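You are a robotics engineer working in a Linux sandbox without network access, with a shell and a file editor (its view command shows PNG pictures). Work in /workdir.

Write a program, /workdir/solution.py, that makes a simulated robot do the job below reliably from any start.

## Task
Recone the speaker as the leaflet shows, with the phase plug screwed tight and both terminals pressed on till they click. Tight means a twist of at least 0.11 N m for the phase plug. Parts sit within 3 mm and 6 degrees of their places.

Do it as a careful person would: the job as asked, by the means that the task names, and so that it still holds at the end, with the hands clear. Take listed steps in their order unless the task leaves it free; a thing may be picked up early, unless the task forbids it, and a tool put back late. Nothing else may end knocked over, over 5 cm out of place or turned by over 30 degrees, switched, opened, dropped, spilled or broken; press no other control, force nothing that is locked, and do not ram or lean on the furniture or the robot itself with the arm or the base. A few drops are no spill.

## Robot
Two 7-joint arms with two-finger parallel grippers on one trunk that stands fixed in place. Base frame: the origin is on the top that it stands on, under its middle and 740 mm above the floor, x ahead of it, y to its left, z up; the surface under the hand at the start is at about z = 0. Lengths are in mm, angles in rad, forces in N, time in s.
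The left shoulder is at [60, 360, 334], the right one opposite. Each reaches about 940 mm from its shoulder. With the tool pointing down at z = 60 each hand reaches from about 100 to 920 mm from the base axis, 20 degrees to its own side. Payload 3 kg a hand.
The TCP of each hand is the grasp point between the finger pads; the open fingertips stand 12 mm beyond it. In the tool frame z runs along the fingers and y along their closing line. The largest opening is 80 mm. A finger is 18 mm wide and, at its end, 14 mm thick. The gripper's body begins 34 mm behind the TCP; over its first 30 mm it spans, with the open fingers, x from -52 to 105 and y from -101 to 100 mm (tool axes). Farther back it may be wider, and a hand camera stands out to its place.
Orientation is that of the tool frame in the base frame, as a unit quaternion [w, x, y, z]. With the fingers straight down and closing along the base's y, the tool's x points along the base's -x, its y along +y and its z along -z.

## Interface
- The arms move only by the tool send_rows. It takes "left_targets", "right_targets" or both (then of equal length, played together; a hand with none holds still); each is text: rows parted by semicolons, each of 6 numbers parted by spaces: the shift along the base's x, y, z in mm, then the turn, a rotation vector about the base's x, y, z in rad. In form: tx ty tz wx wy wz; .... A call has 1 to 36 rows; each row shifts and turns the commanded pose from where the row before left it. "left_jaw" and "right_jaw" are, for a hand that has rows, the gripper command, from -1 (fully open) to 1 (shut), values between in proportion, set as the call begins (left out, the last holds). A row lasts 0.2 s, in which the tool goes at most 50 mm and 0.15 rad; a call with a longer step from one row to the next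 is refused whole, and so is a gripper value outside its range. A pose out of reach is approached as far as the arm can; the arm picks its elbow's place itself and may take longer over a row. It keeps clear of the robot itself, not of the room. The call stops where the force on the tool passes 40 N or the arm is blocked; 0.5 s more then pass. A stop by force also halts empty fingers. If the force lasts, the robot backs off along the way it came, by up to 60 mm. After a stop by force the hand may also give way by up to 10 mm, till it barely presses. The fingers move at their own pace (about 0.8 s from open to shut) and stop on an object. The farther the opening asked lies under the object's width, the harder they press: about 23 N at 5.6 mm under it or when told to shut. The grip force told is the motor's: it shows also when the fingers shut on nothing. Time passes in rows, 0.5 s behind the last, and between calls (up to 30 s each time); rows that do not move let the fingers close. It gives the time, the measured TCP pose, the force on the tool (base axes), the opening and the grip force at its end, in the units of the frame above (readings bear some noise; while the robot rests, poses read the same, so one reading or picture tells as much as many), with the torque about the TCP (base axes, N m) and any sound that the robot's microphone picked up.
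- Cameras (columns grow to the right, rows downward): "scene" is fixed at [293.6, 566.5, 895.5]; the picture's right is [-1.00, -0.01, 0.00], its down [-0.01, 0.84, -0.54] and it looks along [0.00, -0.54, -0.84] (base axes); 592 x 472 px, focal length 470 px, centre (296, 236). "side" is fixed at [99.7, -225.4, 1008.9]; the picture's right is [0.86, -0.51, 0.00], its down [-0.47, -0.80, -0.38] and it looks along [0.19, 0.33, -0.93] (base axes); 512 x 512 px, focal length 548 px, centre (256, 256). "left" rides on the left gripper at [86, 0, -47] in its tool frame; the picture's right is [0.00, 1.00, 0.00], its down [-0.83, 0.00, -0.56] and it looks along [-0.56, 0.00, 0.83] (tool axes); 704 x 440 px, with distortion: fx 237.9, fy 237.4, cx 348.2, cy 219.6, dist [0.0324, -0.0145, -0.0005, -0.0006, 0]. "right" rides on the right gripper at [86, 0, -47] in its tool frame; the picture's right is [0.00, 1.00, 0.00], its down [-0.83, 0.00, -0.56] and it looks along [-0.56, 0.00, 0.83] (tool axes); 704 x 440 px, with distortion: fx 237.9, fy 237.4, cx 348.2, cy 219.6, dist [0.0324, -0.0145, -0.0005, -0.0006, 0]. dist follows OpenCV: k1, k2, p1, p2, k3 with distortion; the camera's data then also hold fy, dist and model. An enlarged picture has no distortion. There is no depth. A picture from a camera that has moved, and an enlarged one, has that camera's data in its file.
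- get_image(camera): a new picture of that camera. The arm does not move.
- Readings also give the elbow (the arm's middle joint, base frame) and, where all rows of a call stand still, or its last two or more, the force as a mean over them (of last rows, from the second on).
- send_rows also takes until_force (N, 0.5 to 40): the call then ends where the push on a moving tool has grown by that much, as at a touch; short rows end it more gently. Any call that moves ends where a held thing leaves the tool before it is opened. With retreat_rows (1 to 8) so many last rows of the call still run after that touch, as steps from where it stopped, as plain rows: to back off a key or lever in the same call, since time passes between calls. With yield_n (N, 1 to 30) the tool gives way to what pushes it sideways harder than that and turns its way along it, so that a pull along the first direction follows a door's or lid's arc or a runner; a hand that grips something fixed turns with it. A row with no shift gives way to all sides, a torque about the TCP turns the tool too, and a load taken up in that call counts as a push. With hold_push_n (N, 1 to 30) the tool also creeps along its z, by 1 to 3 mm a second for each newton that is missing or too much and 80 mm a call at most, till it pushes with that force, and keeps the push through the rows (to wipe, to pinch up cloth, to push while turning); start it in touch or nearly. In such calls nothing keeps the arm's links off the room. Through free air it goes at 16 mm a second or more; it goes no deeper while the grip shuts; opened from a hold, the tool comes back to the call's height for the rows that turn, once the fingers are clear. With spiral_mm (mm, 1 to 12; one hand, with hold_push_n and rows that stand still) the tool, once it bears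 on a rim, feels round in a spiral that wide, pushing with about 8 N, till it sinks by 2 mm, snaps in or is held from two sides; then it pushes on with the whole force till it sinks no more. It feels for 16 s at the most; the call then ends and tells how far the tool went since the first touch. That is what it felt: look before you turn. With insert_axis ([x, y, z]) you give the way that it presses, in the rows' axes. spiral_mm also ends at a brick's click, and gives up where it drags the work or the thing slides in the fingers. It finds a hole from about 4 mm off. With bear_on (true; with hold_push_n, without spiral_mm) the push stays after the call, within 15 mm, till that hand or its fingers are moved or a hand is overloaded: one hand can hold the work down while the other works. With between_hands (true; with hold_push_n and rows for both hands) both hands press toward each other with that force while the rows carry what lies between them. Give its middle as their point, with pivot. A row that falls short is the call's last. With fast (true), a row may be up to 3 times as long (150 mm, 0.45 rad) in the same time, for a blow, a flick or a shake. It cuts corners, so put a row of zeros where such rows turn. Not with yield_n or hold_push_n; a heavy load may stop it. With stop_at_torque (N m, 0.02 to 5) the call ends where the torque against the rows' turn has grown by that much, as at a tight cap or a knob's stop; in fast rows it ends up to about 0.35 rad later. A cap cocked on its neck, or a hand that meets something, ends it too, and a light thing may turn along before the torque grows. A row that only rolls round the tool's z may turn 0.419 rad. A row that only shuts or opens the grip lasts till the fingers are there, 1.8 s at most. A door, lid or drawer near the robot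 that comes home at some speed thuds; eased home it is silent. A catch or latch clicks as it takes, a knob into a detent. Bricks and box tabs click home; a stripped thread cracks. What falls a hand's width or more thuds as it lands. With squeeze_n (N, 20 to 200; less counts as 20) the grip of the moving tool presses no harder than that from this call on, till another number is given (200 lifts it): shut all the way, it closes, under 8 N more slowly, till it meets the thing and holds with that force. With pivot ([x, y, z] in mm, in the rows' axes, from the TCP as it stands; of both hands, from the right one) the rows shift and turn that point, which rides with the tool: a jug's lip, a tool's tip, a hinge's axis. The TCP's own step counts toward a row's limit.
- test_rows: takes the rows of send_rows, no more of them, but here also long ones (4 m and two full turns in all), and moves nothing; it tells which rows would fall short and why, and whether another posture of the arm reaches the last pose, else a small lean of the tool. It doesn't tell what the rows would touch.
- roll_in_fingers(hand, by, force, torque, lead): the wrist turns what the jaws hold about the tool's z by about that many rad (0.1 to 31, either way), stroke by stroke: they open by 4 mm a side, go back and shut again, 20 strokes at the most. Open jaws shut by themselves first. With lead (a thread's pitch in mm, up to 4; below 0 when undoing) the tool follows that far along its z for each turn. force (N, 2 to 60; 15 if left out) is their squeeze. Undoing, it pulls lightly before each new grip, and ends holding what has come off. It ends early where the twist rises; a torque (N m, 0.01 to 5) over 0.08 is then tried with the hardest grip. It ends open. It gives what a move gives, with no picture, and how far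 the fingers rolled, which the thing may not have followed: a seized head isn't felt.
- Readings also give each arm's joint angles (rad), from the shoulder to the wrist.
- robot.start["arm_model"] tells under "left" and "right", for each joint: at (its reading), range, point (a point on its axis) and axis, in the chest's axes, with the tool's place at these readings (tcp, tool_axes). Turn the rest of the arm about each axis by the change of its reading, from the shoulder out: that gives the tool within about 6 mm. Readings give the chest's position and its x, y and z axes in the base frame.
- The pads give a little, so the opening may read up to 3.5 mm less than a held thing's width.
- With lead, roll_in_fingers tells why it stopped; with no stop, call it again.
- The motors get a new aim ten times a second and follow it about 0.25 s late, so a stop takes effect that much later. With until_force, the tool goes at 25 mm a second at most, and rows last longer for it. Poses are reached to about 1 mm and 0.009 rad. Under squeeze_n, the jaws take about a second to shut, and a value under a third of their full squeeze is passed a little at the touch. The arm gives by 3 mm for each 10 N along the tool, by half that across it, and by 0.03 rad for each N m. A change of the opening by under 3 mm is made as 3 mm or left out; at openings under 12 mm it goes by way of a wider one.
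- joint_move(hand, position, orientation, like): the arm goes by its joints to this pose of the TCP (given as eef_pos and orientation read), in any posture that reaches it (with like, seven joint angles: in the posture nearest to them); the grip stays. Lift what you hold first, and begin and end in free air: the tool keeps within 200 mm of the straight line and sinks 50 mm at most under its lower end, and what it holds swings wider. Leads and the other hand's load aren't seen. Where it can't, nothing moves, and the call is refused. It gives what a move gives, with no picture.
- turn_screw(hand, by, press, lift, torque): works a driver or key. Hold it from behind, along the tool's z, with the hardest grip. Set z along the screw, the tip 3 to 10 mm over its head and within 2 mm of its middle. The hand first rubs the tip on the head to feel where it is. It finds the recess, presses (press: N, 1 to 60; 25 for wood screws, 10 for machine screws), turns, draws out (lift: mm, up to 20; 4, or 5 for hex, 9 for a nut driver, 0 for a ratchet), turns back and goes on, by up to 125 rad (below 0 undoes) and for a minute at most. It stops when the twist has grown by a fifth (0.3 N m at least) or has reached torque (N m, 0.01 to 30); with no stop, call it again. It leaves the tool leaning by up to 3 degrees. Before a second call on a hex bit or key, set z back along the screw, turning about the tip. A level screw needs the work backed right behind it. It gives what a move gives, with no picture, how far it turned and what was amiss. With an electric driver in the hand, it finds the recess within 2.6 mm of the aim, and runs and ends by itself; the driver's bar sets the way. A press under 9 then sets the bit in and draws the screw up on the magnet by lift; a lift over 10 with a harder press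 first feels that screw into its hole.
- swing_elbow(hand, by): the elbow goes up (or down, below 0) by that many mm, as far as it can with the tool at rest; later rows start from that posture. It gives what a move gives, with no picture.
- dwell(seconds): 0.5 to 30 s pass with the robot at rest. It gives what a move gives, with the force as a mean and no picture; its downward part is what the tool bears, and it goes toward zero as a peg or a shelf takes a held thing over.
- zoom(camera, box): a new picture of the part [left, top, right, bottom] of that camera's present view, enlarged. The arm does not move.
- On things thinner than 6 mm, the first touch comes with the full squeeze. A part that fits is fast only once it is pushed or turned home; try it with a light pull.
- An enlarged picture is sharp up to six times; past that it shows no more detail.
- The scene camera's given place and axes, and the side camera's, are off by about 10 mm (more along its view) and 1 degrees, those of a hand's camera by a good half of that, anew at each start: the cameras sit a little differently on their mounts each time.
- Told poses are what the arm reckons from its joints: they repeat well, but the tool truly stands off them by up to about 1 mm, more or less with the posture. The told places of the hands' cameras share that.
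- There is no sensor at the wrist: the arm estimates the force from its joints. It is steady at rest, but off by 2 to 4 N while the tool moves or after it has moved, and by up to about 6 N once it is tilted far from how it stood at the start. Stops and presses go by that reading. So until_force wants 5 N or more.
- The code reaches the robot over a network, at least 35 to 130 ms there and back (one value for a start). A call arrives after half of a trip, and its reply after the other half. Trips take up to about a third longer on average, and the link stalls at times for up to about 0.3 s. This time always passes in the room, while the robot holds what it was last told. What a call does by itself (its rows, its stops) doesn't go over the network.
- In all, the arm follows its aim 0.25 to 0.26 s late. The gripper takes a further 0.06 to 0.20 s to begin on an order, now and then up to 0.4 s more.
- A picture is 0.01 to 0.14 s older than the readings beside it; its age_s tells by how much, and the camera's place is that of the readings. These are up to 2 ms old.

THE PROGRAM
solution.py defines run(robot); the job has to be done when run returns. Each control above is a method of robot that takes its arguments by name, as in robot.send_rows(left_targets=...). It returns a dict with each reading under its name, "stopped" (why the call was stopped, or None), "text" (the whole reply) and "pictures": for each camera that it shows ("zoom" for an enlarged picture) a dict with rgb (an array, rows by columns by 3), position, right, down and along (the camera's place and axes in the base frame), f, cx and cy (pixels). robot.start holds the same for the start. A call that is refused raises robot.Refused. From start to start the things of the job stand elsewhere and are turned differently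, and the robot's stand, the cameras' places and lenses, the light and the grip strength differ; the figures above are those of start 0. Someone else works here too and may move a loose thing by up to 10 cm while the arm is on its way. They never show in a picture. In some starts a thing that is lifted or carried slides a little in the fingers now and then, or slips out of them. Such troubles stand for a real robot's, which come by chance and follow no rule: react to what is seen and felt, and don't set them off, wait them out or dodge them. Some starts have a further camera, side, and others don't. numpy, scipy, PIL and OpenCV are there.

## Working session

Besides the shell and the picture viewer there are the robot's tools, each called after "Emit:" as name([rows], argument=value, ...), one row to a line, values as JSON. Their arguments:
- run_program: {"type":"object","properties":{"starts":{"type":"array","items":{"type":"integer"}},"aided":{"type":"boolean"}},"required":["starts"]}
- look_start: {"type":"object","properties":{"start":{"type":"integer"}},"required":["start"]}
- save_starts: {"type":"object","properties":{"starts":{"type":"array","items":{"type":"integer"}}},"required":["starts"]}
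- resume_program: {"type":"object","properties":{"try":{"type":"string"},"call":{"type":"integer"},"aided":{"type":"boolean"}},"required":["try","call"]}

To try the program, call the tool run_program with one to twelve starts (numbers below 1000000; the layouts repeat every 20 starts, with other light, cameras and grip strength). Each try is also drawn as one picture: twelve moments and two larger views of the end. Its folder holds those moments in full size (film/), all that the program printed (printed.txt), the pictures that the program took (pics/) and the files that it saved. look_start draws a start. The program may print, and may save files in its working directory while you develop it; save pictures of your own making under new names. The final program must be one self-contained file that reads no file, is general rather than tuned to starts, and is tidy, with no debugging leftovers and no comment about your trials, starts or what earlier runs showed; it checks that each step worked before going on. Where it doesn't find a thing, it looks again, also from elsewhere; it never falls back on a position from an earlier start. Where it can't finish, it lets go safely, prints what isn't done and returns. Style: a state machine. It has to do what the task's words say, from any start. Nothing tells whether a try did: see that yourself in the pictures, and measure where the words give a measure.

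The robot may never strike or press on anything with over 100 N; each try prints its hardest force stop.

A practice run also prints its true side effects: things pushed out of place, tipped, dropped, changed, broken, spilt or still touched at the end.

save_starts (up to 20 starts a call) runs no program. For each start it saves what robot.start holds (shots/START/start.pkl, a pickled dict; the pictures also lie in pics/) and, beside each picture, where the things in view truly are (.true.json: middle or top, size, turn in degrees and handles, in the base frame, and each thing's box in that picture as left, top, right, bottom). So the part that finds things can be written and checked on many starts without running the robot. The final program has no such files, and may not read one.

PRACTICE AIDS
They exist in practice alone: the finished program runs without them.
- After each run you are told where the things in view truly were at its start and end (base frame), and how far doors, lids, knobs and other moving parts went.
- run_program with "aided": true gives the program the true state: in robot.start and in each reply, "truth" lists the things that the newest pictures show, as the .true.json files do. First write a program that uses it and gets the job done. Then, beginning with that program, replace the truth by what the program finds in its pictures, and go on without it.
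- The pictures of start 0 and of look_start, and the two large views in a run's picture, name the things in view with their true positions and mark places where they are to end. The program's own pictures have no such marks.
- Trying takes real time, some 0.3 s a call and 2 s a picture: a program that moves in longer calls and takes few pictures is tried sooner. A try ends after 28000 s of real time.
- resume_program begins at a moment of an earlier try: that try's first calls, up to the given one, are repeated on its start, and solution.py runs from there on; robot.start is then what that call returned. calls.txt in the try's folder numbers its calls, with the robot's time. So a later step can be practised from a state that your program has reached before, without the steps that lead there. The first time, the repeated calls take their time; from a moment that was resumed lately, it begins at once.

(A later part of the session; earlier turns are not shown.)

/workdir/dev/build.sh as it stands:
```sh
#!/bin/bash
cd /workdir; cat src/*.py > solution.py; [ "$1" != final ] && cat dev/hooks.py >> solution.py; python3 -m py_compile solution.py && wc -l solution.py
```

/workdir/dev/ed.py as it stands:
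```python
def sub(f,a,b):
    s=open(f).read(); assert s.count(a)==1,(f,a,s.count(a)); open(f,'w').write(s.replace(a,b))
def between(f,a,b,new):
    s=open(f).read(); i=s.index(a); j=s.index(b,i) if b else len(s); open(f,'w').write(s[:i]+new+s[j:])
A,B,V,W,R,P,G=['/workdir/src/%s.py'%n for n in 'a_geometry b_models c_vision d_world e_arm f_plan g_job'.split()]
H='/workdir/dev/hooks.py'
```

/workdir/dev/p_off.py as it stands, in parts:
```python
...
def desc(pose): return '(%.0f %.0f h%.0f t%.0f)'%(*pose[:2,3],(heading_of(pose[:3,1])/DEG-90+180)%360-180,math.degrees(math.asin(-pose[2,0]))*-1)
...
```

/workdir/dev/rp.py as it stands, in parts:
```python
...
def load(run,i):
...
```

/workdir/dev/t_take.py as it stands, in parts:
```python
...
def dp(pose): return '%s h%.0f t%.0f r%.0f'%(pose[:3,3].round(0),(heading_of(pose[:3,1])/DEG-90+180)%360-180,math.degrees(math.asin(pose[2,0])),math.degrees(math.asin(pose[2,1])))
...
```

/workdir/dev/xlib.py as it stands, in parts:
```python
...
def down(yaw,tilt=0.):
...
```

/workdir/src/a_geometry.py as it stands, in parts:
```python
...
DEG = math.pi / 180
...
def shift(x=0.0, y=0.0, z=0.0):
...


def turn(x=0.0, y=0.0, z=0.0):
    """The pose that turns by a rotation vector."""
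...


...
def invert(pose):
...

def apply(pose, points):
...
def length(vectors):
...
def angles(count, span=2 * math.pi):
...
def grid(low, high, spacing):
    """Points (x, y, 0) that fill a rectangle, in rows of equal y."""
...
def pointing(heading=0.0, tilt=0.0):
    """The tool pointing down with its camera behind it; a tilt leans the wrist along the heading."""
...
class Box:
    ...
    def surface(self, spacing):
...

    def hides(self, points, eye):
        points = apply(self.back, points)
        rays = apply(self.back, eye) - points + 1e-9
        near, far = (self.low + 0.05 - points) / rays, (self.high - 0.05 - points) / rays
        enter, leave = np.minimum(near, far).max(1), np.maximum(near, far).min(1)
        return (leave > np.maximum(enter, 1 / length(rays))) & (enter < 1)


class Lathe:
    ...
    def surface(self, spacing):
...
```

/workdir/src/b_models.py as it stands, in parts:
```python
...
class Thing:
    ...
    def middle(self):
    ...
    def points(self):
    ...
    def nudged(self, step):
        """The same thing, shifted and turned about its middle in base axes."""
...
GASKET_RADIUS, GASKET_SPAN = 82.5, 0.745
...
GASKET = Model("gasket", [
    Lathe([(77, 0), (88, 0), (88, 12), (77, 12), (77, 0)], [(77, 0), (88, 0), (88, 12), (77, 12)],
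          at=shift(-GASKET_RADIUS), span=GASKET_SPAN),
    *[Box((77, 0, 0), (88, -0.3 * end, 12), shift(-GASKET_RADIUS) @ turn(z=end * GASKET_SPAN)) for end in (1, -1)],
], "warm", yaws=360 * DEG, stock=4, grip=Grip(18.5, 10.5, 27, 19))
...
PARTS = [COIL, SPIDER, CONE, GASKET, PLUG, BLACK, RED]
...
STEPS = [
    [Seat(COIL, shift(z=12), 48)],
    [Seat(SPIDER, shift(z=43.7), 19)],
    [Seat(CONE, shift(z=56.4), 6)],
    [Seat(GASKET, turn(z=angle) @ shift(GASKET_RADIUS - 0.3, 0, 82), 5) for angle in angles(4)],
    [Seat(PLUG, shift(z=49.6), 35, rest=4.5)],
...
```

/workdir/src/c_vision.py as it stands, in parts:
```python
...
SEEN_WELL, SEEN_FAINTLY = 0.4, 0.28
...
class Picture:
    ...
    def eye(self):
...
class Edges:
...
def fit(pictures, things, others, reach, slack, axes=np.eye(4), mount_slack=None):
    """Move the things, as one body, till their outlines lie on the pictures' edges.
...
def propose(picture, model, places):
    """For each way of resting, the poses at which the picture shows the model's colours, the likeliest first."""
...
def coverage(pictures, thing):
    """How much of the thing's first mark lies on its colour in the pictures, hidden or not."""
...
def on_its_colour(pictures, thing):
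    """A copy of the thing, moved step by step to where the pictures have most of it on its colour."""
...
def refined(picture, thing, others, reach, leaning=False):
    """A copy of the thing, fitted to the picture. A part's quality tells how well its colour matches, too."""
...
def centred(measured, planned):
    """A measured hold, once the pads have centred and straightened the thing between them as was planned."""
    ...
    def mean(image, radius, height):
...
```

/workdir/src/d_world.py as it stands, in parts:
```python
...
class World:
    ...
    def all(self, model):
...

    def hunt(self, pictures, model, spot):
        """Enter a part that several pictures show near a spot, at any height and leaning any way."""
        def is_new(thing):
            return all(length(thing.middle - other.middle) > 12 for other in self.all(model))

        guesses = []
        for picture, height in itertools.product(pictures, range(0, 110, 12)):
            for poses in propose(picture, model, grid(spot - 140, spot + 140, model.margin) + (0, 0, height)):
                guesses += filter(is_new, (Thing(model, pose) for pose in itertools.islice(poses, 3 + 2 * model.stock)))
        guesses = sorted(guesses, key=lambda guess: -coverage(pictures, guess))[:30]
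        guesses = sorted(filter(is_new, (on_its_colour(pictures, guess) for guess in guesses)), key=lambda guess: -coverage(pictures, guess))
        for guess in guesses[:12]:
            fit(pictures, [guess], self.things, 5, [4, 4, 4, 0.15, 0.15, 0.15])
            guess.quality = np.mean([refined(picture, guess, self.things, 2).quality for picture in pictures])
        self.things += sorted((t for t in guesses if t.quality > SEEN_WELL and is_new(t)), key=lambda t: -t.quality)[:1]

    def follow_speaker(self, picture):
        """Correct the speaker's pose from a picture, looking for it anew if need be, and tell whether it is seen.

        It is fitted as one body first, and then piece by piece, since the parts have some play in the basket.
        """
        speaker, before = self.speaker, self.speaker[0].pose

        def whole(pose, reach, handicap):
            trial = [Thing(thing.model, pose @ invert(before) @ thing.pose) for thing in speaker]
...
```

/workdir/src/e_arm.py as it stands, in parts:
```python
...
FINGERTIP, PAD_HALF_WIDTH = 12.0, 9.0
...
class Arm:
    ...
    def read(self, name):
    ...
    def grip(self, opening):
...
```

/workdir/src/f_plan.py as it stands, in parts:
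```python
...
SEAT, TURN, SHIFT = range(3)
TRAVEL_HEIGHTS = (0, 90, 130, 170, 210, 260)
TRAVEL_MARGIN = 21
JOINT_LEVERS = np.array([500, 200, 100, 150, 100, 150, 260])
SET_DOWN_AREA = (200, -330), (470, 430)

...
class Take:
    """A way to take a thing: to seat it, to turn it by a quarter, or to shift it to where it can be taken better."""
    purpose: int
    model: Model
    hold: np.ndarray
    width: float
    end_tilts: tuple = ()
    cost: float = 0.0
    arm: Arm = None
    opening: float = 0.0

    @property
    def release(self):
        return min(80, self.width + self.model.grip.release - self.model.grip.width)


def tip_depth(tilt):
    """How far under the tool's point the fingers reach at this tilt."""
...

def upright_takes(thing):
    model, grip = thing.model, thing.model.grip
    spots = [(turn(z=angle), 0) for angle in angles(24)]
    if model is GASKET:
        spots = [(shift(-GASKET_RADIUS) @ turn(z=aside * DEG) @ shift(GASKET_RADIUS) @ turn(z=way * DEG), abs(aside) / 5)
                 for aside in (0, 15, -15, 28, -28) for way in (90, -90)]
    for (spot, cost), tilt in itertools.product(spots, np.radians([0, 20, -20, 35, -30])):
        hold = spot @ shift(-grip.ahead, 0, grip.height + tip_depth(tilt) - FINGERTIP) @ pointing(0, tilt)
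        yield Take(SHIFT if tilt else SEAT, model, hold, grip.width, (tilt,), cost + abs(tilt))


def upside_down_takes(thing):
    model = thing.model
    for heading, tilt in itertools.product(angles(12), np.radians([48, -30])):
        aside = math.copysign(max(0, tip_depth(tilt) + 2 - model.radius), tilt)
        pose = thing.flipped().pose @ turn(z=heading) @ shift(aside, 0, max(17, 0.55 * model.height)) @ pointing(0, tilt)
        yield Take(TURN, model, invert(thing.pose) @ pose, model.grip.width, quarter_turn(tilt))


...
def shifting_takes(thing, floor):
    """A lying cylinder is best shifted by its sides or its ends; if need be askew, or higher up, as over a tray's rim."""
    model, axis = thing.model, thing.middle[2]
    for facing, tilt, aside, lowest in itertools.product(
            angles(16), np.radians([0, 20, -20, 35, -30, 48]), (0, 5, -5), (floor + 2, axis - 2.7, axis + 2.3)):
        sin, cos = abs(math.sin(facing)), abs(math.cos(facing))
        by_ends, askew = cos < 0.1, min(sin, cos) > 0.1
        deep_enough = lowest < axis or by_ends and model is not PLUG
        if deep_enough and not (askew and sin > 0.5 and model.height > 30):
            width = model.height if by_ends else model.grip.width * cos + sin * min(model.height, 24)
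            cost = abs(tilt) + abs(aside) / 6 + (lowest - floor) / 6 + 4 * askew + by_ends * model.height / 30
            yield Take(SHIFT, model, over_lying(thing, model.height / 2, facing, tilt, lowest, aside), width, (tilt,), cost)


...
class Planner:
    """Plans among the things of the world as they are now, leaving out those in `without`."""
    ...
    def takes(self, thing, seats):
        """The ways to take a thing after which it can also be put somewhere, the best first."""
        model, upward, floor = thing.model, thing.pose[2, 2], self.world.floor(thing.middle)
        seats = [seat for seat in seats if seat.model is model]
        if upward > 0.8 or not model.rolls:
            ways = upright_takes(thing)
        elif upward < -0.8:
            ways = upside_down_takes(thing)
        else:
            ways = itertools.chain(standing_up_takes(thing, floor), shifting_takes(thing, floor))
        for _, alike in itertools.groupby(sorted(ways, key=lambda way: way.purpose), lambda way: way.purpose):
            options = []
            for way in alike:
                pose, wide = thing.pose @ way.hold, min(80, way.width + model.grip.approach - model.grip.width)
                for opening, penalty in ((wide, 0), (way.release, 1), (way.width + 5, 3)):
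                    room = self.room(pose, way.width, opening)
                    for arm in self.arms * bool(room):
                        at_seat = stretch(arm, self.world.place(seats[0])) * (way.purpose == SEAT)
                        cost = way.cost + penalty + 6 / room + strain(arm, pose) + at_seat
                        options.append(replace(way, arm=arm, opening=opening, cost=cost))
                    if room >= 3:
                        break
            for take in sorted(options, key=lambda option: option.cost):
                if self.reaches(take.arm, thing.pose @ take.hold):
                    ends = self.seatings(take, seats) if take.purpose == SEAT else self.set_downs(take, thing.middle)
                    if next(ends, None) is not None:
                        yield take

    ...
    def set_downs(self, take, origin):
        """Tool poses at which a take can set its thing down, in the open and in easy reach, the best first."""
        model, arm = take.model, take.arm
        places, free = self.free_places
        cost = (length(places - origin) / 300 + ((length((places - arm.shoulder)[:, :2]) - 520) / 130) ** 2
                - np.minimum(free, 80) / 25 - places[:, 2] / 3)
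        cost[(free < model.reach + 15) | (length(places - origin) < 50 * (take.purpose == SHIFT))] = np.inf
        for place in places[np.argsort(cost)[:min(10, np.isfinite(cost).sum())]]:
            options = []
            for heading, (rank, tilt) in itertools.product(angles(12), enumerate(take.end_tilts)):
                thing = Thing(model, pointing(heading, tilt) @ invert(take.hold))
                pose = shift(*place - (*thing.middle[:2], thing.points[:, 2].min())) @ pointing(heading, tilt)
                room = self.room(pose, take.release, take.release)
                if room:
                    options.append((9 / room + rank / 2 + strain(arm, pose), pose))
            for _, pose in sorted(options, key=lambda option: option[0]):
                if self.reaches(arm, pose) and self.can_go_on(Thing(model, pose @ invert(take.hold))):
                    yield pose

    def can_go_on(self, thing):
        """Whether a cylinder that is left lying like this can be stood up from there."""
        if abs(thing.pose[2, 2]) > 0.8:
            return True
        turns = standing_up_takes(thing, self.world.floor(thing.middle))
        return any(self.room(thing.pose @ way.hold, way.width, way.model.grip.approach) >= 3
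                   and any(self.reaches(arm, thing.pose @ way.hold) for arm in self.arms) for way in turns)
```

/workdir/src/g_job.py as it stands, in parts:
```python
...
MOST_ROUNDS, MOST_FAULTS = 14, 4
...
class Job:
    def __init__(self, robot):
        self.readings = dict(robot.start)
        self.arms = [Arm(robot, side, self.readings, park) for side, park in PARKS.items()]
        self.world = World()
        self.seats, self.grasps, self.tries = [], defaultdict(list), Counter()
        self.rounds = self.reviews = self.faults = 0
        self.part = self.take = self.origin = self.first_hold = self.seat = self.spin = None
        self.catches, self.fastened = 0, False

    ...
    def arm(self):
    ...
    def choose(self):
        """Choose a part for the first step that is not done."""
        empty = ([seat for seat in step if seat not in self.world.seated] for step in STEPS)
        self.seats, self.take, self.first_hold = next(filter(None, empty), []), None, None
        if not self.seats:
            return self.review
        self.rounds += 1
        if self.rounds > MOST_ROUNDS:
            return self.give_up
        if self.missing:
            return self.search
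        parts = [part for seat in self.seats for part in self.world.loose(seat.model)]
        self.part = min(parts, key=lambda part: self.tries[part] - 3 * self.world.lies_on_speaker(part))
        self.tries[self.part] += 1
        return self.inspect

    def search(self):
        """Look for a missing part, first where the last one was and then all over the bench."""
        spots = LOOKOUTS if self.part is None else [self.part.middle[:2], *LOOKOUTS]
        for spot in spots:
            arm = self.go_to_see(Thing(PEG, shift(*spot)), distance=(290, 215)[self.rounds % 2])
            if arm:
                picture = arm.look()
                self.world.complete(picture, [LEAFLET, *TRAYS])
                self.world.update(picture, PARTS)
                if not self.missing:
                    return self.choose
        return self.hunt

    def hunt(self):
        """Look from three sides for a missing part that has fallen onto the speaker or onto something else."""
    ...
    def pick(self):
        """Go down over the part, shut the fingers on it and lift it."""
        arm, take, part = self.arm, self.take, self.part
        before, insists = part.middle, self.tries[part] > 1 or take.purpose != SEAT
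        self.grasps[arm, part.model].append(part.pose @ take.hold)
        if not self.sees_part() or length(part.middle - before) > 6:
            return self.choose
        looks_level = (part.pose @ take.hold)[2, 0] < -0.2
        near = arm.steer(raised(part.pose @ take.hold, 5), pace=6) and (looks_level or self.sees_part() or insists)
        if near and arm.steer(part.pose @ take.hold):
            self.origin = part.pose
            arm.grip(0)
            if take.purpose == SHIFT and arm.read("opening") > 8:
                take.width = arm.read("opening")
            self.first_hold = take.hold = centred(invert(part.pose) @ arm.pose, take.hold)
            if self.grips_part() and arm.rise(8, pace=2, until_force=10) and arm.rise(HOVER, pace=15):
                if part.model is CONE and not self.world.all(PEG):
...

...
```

```bash
cd /workdir; cat > /tmp/e.py <<'E'
exec(open('dev/ed.py').read())
between(P,"def upright_takes(thing):","def upside_down_takes(",'''def from_above(grip, tilt):
    return shift(-grip.ahead, 0, grip.height + tip_depth(tilt) - FINGERTIP) @ pointing(0, tilt)


def upright_takes(model):
    for heading, tilt in itertools.product(angles(24), TILTS):
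        hold = turn(z=heading) @ from_above(model.grip, tilt)
        yield Take(SHIFT if tilt else SEAT, model, hold, model.grip.width, (tilt,), abs(tilt))


def gasket_takes(thing):
    """A gasket is taken across its width. To shift it, the fingers may also take it higher up, or come askew and
    turn it as they shut. One that stands on edge is taken by its faces, and leant over as it is set down."""
    side = max((0, 90 * DEG, 180 * DEG, -90 * DEG), key=lambda angle: (thing.pose @ turn(y=angle))[2, 2])
    on_edge = abs(side) == 90 * DEG
    for aside, way, tilt, askew, higher in itertools.product(
            np.radians([0, 15, -15, 28, -28, 36, -36]), (1, -1), TILTS, np.radians([0, 30, -30, 55, -55]), (0, 2.5)):
        spot = shift(-GASKET_RADIUS) @ turn(z=aside) @ shift(GASKET_RADIUS, 0, 6) @ turn(y=side) @ turn(z=way * 90 * DEG)
        hold = spot @ turn(z=askew) @ shift(z=higher - 6) @ from_above(GASKET.grip, tilt)
        width = (GASKET.grip.width + 2 * PAD_HALF_WIDTH * abs(math.sin(askew))) / math.cos(askew)
        purpose = SHIFT if tilt or askew or higher or on_edge or abs(aside) > 30 * DEG else SEAT
        yield Take(purpose, GASKET, hold, width, (tilt,), 11 * abs(aside) + abs(tilt) + 6 * abs(askew) + 3 * higher,
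                   spot @ turn(z=-askew) @ invert(spot), 35 * DEG * on_edge)


''')
sub(P,'''    cost: float = 0.0
''','''    cost: float = 0.0
    straighten: np.ndarray = field(default_factory=lambda: np.eye(4))
    end_roll: float = 0.0
''')
sub(P,'''shift it to where it can be taken better."""''','''shift it to where it can be taken better.

    `hold` is the tool's pose in the thing's frame, which shutting the fingers changes by `straighten`.
    The thing is set down with the tool at one of `end_tilts`, and rolled sideways by `end_roll`.
    """''')
sub(P,"TRAVEL_MARGIN = 21\n","TRAVEL_MARGIN = 21\nTILTS = np.radians([0, 20, -20, 35, -30, 48])\n")
sub(P,"angles(16), np.radians([0, 20, -20, 35, -30, 48]), (0, 5","angles(16), TILTS, (0, 5")
sub(P,'''        if upward > 0.8 or not model.rolls:
            ways = upright_takes(thing)''','''        if model is GASKET:
            ways = gasket_takes(thing)
        elif upward > 0.8 or not model.rolls:
            ways = upright_takes(model)''')
sub(P,'''                thing = Thing(model, pointing(heading, tilt) @ invert(take.hold))
                pose = shift(*place - (*thing.middle[:2], thing.points[:, 2].min())) @ pointing(heading, tilt)
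''','''                pose = pointing(heading, tilt) @ turn(x=take.end_roll)
                thing = Thing(model, pose @ invert(take.hold))
                pose = shift(*place - (*thing.middle[:2], thing.points[:, 2].min())) @ pose
''')
sub(P,"        if abs(thing.pose[2, 2]) > 0.8:\n            return True","        if abs(thing.pose[2, 2]) > 0.8 or not thing.model.rolls:\n            return True")
sub(G,"take.hold = centred(","take.hold = take.straighten @ centred(")
sub(B,'''    def hides(self, points, eye):
        rays = points - eye''','''    def meets(self, other):
        """Whether the two take up much the same space, at least in part."""
        near = length(self.middle - other.middle) < self.model.reach + other.model.reach
        return near and (length(self.points[::7, None] - other.points).min(1) < 3).mean() > 0.25

    def hides(self, points, eye):
        rays = points - eye''')
between(W,"    def hunt(self","    def follow_speaker(",'''    def hunt(self, pictures, model, spot):
        """Enter a part that several pictures show near a spot, at any height and leaning any way."""
        def likeliest(guesses, count):
            guesses = sorted(guesses, key=lambda guess: -coverage(pictures, guess))
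            return list(itertools.islice((t for t in guesses if not any(map(t.meets, self.all(model)))), count))

        guesses = []
        for picture, height in itertools.product(pictures, range(0, 110, 12)):
            for poses in propose(picture, model, grid(spot - 140, spot + 140, model.margin) + (0, 0, height)):
                for pose, tip in itertools.product(itertools.islice(poses, 3 + 2 * model.stock), (0, 45, -45, 90, -90)):
                    guesses.append(Thing(model, pose).nudged([0, 0, 0, *pose[:3, 1] * tip * DEG]))
        guesses = likeliest([on_its_colour(pictures, guess) for guess in likeliest(guesses, 40)], 15)
        for guess in guesses:
            fit(pictures, [guess], self.things, 5, [4, 4, 4, 0.15, 0.15, 0.15])
            guess.quality = np.mean([refined(picture, guess, self.things, 2).quality for picture in pictures])
        seen = [guess for guess in likeliest(guesses, 15) if guess.quality > SEEN_WELL]
        self.things += sorted(seen, key=lambda guess: -guess.quality)[:1]

''')
sub(G,"        if self.missing:\n            return self.search\n","        if self.missing:\n            return next(self.searches)\n")
sub(G,"        self.rounds = self.reviews = self.faults = 0\n","        self.searches = itertools.cycle([self.search, self.hunt])\n        self.rounds = self.reviews = self.faults = 0\n")
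sub(G,'''                if not self.missing:
                    return self.choose
        return self.hunt
''','''                if not self.missing:
                    break
        return self.choose
''')
sub(G,'''            if not self.missing:
                return self.choose
        self.rounds += MOST_ROUNDS // 3
        return self.choose
''','''            if not self.missing:
                break
        return self.choose
''')
E
python3 /tmp/e.py; dev/build.sh
cat > dev/t_hunt.py <<'E'
exec(open('dev/t_take.py').read().split("if __name__")[0])
from multiprocessing import Pool
def job(a):
    run,I=a; L=[load(run,i) for i in I]; pics=[l[0] for l in L]; w=L[-1][1]; s=L[-1][3]
    model=[m for m in PARTS if m.name==last[run,I[0]]][0]; n=len(w.things); t0=time.time()
    spot=apply(pics[0].pose,(0,0,270))
    w.hunt(pics,model,spot); out='%s %s %s %.0fs '%(run[9:],I[0],spot.round(0)[:2],time.time()-t0)
    if len(w.things)>n:
        t=w.things[-1]; loc=(t.model.surface.min(0)+t.model.surface.max(0))/2; c=apply(t.pose,loc)
        T=min([u for l in L for u in l[3]['truth'] if 'centre' in u and t.model.name in u['name']],key=lambda u:length(c-u['centre']))
        k=next(Planner(arms,w,t).takes(t,[x for st in STEPS for x in st if x not in w.seated]),None)
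        out+=desc(t)+' err%s tilt%s '%((c-T['centre']).round(0),T['tilt'])+('NO TAKE' if k is None else 'STX'[k.purpose]+k.arm.side[0]+dp(t.pose@k.hold)+' w%.0f'%k.width)
    else:
        known=[t.middle for t in w.all(model)]
        out+='none; true '+str([(u['centre'],u['tilt']) for u in s['truth'] if 'centre' in u and model.name in u['name'] and all(length(k-u['centre'])>15 for k in known)])
    return out
jobs=[]; last={}
for d in sorted(glob.glob('runs/%s*'%sys.argv[1])):
    run=d[5:]; I=[]; ms=[]; name=None; inh=False
    for l in open(d+'/dev.log'):
        if l[0].isupper(): inh=l.startswith('HUNT'); name=' '.join(l.split()[3:]); I=[]
        elif inh and l.startswith('    pic'): I.append(int(l.split()[1]))
        elif inh and l.startswith('  speaker'): I=[]
        elif inh and l.startswith('  hunted'): ms.append((run,I)); last[run,I[0]]=name; I=[]
    jobs+=ms[:5]
if __name__=='__main__':
    for o in Pool(2).imap(job,jobs): print(o,flush=True)
E
time python3 dev/t_hunt.py 029 2>&1 | cut -c1-190
```

```text
1907 solution.py
Traceback (most recent call last):
  File "/workdir/dev/t_hunt.py", line 1, in <module>
    exec(open('dev/t_take.py').read().split("if __name__")[0])
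    ~~~~^^^^^^^^^^^^^^^^^^^^^^^^^^^^^^^^^^^^^^^^^^^^^^^^^^^^^^
  File "<string>", line 1
    exec(open('dev/rp.py').read().split("
                                        ^
SyntaxError: unterminated string literal (detected at line 1)
real	0m0.034s
user	0m0.029s
sys	0m0.004s
```

```bash
cd /workdir; ls; ls dev; wc -l src/*; cat dev/t_hunt.py; cat dev/t_take.py | head -40; cat dev/hooks.py
```

```text
__pycache__
dev
pics
runs
shots
solution.py
src
start0
v
build.sh
c1.py
e1.py
e10.py
e2.py
e3.py
e4.py
e5.py
e6.py
e7.py
e8.py
e9.py
ed.py
g1.py
g2.py
g3.py
hooks.py
hough.py
kin.py
kinonly.py
last.sh
layouts.py
mont.py
mount_r1.pkl
p1.py
p_off.py
pp.py
rp.py
seg.sh
show.sh
sl.py
sl.sh
t1.py
t10.py
t11.py
t12.py
t13.py
t14.py
t15.py
t16.py
t17.py
t18.py
t19.py
t2.py
t20.py
t21.py
t212.py
t22.py
t23.py
t24.py
t25.py
t3.py
t300.py
t4.py
t5.py
t6.py
t7.py
t8.py
t9.py
t_gask.py
t_gask2.py
t_hunt.py
t_sits.py
t_sits2.py
t_spk.py
t_take.py
t_tray.py
t_tray2.py
vis0.py
xlib.py
  209 src/a_geometry.py
  199 src/b_models.py
  287 src/c_vision.py
  248 src/d_world.py
  185 src/e_arm.py
  286 src/f_plan.py
  401 src/g_job.py
 1815 total
exec(open('dev/t_take.py').read().split("if __name__")[0])
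from multiprocessing import Pool
def job(a):
    run,I=a; L=[load(run,i) for i in I]; pics=[l[0] for l in L]; w=L[-1][1]; s=L[-1][3]
    model=[m for m in PARTS if m.name==last[run,I[0]]][0]; n=len(w.things); t0=time.time()
    spot=apply(pics[0].pose,(0,0,270))
    w.hunt(pics,model,spot); out='%s %s %s %.0fs '%(run[9:],I[0],spot.round(0)[:2],time.time()-t0)
    if len(w.things)>n:
        t=w.things[-1]; loc=(t.model.surface.min(0)+t.model.surface.max(0))/2; c=apply(t.pose,loc)
        T=min([u for l in L for u in l[3]['truth'] if 'centre' in u and t.model.name in u['name']],key=lambda u:length(c-u['centre']))
        k=next(Planner(arms,w,t).takes(t,[x for st in STEPS for x in st if x not in w.seated]),None)
        out+=desc(t)+' err%s tilt%s '%((c-T['centre']).round(0),T['tilt'])+('NO TAKE' if k is None else 'STX'[k.purpose]+k.arm.side[0]+dp(t.pose@k.hold)+' w%.0f'%k.width)
    else:
        known=[t.middle for t in w.all(model)]
        out+='none; true '+str([(u['centre'],u['tilt']) for u in s['truth'] if 'centre' in u and model.name in u['name'] and all(length(k-u['centre'])>15 for k in known)])
    return out
jobs=[]; last={}
for d in sorted(glob.glob('runs/%s*'%sys.argv[1])):
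    run=d[5:]; I=[]; ms=[]; name=None; inh=False
    for l in open(d+'/dev.log'):
        if l[0].isupper(): inh=l.startswith('HUNT'); name=' '.join(l.split()[3:]); I=[]
        elif inh and l.startswith('    pic'): I.append(int(l.split()[1]))
        elif inh and l.startswith('  speaker'): I=[]
        elif inh and l.startswith('  hunted'): ms.append((run,I)); last[run,I[0]]=name; I=[]
    jobs+=ms[:5]
if __name__=='__main__':
    for o in Pool(2).imap(job,jobs): print(o,flush=True)
exec(open('dev/rp.py').read().split("if __name__")[0])
st=pickle.load(open('shots/12/start.pkl','rb'))
arms=[Arm(None,x,st,PARKS[x]) for x in('right','left')]
def dp(pose): return '%s h%.0f t%.0f r%.0f'%(pose[:3,3].round(0),(heading_of(pose[:3,1])/DEG-90+180)%360-180,math.degrees(math.asin(pose[2,0])),math.degrees(math.asin(pose[2,1])))
def last_inspect(run,near):
    S=snaps(run); I=[i for i,s in enumerate(S) if s['state']=='inspect' and any(t[4] and length(Thing(MODELS[t[0]],t[1]).middle-near)<12 for t in s['things'])]
    return load(run,I[-1])
if __name__=='__main__':
  for run,near in (('029_start305',(355,108,81)),('029_start303',(357,29,75)),('029_start303',(387,-96,13)),('029_start301',(407,-50,21))):
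    pic,w,part,s=last_inspect(run,near); print(run,desc(part)); pl=Planner(arms,w,part)
    for way in upright_takes(part):
        pose=part.pose@way.hold
        f=[]
        for up in (0,3):
            p=pose@shift(z=-up)
            F,Bd=apply(p,finger_points(way.width,way.width+5)),apply(p,HAND_BODY)
            pl.relief.clears(F,1.5,1); pl.relief.clears(Bd,3)
            f.append((round((F[:,2]-pl.relief.widened[1.5][pl.relief.cells(F)]).min(),1),round((Bd[:,2]-pl.relief.widened[3][pl.relief.cells(Bd)]).min(),1)))
        if f[1][0]>-4 and f[1][1]>0: print('  ','STX'[way.purpose],dp(pose),np.array(f).tolist(),[pl.reaches(a,pose) for a in arms])


# ======================= development hooks =======================
import pickle, time, traceback, re
np.set_printoptions(precision=1, suppress=True, linewidth=250)
_log = open('dev.log', 'w'); _snaps = []; _J = [None]; _ncalls = [0]
def LOG(*a):
    _log.write(' '.join(str(x) for x in a) + '\n'); _log.flush()
def _d(p): return '(%.1f %.1f %.1f h%.0f t%.0f)' % (*p[:3, 3], (heading_of(p[:3, 1]) / DEG - 90 + 180) % 360 - 180, math.degrees(math.asin(np.clip(p[2, 0], -1, 1))))
def _truth(thing):
    T = [t for t in _J[0].readings.get('truth', []) if 'centre' in t and thing.model.name in t['name']]
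    if not T: return ''
    p = apply(thing.pose, thing.model.surface); loc = (thing.model.surface.min(0) + thing.model.surface.max(0)) / 2
    c = apply(thing.pose, loc); t = min(T, key=lambda t: length(c - t['centre']))
    return 'err%s tilt%s' % (c - t['centre'], t.get('tilt'))
def _t(t): return '%s%s z%s q%.2f %s' % (t.model.name[:7], t.middle, np.round(t.pose[:3, 2] * 100).astype(int), t.quality, _truth(t))
def _wrap(cls, name, after):
    f = getattr(cls, name)
    def g(self, *a, **k):
        r = f(self, *a, **k); after(self, r, *a, **k); return r
    g.__name__ = name
    setattr(cls, name, g)
def _call(self, r, control, **k):
    _ncalls[0] += 1
    extra = [l for l in r['text'].split('\n') if not l.startswith(('t:', 'left_', 'right_', 'chest', 'left joints', 'right joints', 'stops so far', 'hardest press', 'truth', 'age_s'))]
    if control != 'zoom' and (extra or r['stopped'] or _state[0] == 'press'):
        LOG('    !', control, _d(self.pose), 'F', self.read('force'), 'op', self.read('opening'), r['stopped'] and r['stopped'].replace("the force on the tool changed by as much as was asked; the commanded pose now lies on the row's line, as far along as the tool got", 'touch'), [e[:150].replace("the force on the tool changed by as much as was asked; the commanded pose now lies on the row's line, as far along as the tool got", 'touch') for e in extra])
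_wrap(Arm, 'call', _call)
def _look(self, pic, *a, **k):
    j = _J[0]
    _snaps.append(dict(state=_state[0], side=self.side, t=j.readings['t'], told=pic.told, focal=pic.focal, centre=pic.centre, rgb=cv2.imencode('.png', pic.rgb.astype(np.uint8))[1], mount=self.camera.mount.copy(), cast=self.camera.cast, cal=self.camera.calibrated,
        tool=self.pose, opening=self.read('opening'), things=[(t.model.name, t.pose.copy(), t.quality, t in j.world.seated.values(), t is j.part) for t in j.world.things], truth=j.readings.get('truth'), joints=self.joints, hold=None if j.take is None else j.take.hold.copy()))
    LOG('    pic', len(_snaps) - 1, self.side[0], _d(self.pose))
_wrap(Arm, 'look', _look)
_tr = Arm.can_follow
def _cf(self, legs):
    real = self.robot.test_rows; box = []
    class R:
        Refused = self.robot.Refused
        def test_rows(s, **k):
            r = real(**k); box.append(r['text']); return r
    rob, self.robot = self.robot, R()
    try: ok = _tr(self, legs)
    finally: self.robot = rob
    if not ok: LOG('    test fails', self.side[0], _d(legs[1][-1]), _d(legs[2][-1]), len(legs[1]), re.sub(r'\s+', ' ', box[0])[:170] if box else 'refused')
    return ok
Arm.can_follow = _cf
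_wrap(Job, 'travel', lambda s, r, arm, goal, *a, **k: r or LOG('    no travel', arm.side[0], _d(goal)))
_wrap(Job, 'calibrate', lambda s, r, arm: LOG('  calibrated', arm.side, r, difference(np.eye(4), arm.camera.mount) * [1, 1, 1, 1e3, 1e3, 1e3], _t(s.world.speaker[0])))
_wrap(Job, 'sees_part', lambda s, r: LOG('  sees', r, _t(s.part)))
_wrap(Job, 'measure_hold', lambda s, r, *a: LOG('  hold', r, 'op', s.arm.read('opening'), apply(invert(s.arm.pose), s.part.middle), 'lean %.1f' % (lean(s.part.pose) / DEG), _t(s.part)))
_wrap(World, 'follow_speaker', lambda s, r, *a: LOG('  speaker', r, s.speaker[0].pose[:3, 3], 'yaw %.2f q%.2f' % (heading_of(s.speaker[0].pose[:3, 0]) / DEG, s.speaker[0].quality)))
_wrap(World, 'follow_board', lambda s, r, *a: LOG('  board', r, s.speaker[0].pose[:3, 3], 'yaw %.2f' % (heading_of(s.speaker[0].pose[:3, 0]) / DEG)))
_wrap(World, 'pin_down', lambda s, r, p, t: LOG('  pin', r, _t(t)))
_wrap(World, 'sits', lambda s, r, p, t, seat: LOG('  sits', r, t.middle - Thing(t.model, s.place(seat)).middle, _t(t)))
_state = ['']
_wrap(World, 'hunt', lambda s, r, pics, model, spot: LOG('  hunted', [_t(t) for t in s.loose(model)]))
DROP = {'gasket': 0.5, 'voice coil': 0.15, 'spider': 0.3, 'cone': 0.2, 'phase plug': 0.5, 'red terminal': 0.6, 'black terminal': 0.5}
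_rng = [None]; _dropped = Counter()
_move = Arm.move
def _dropping(self, *poses, **k):
    j = _J[0]
    if _state[0] in ('carry', 'set_down') and j.take and self is j.arm and len(poses) > 3 and abs(self.read('opening') - j.take.width) < 3.5:
        name = j.part.model.name
        if _rng[0] is None: _rng[0] = np.random.default_rng(int(abs(self.pose[:3, 3].sum()) * 10))
        if _dropped[name] < (2 if name == 'gasket' else 1) and _rng[0].random() < DROP.get(name, 0) * (1 if _state[0] == 'carry' else 0.3):
            _dropped[name] += 1
            far = _rng[0].uniform(10, 130) if _state[0] == 'carry' else _rng[0].uniform(0, 300)
            n = max(1, sum(length((p - poses[-1])[:3, 3]) > far for p in poses))
            _move(self, *poses[:n], **k)
            self.grip(min(80, j.take.width + 12)); self.grip(0)
            LOG('  DROPPED', name, _d(self.pose))
            return False
    return _move(self, *poses, **k)
Arm.move = _dropping
def run(robot):
    job = _J[0] = Job(robot)
    state = job.survey
    try:
        while state:
            name = _state[0] = state.__name__
            if name != 'choose': LOG('%s t=%.0f cpu=%.0f' % (name.upper(), job.readings['t'], time.process_time()), job.part.model.name if job.part else '', ('%s %s w%.0f o%.0f' % ('STX'[job.take.purpose], job.arm.side, job.take.width, job.take.opening)) if name == 'pick' else '')
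            try: state = state()
            except Exception:
                LOG(traceback.format_exc()); print('fault'); job.faults += 1; state = job.recover; continue
            if name == 'survey':
                for t in job.world.things[3:]: LOG('   ', _t(t))
            if name == 'align' and state == job.insert: LOG('  aligned', difference(job.arm.pose, raised(job.seat_pose, job.seat.entry + 1)) * [1, 1, 1, 1e3, 1e3, 1e3])
            if name in ('insert', 'screw', 'press'):
                LOG('  left %.1f' % job.way_left, 'F', job.arm.read('force'), 'off', (job.arm.pose - job.seat_pose)[:2, 3], job.fastened)
    finally:
        pickle.dump(_snaps, open('snaps.pkl', 'wb'))
```

```bash
cd /workdir; sed -i '1s/.*/exec(open("dev\/t_take.py").read().split("\\nif __name__")[0])/' dev/t_hunt.py; head -2 dev/t_hunt.py; time timeout 560 python3 dev/t_hunt.py 029
```

```text
exec(open("dev/t_take.py").read().split("\nif __name__")[0])
from multiprocessing import PoolTraceback (most recent call last):
  File "/workdir/dev/t_hunt.py", line 24, in <module>
    elif inh and l.startswith('  hunted'): ms.append((run,I)); last[run,I[0]]=name; I=[]
                                                                        ~^^^
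IndexError: list index out of range

real	0m0.417s
user	0m0.526s
sys	0m0.064s
```

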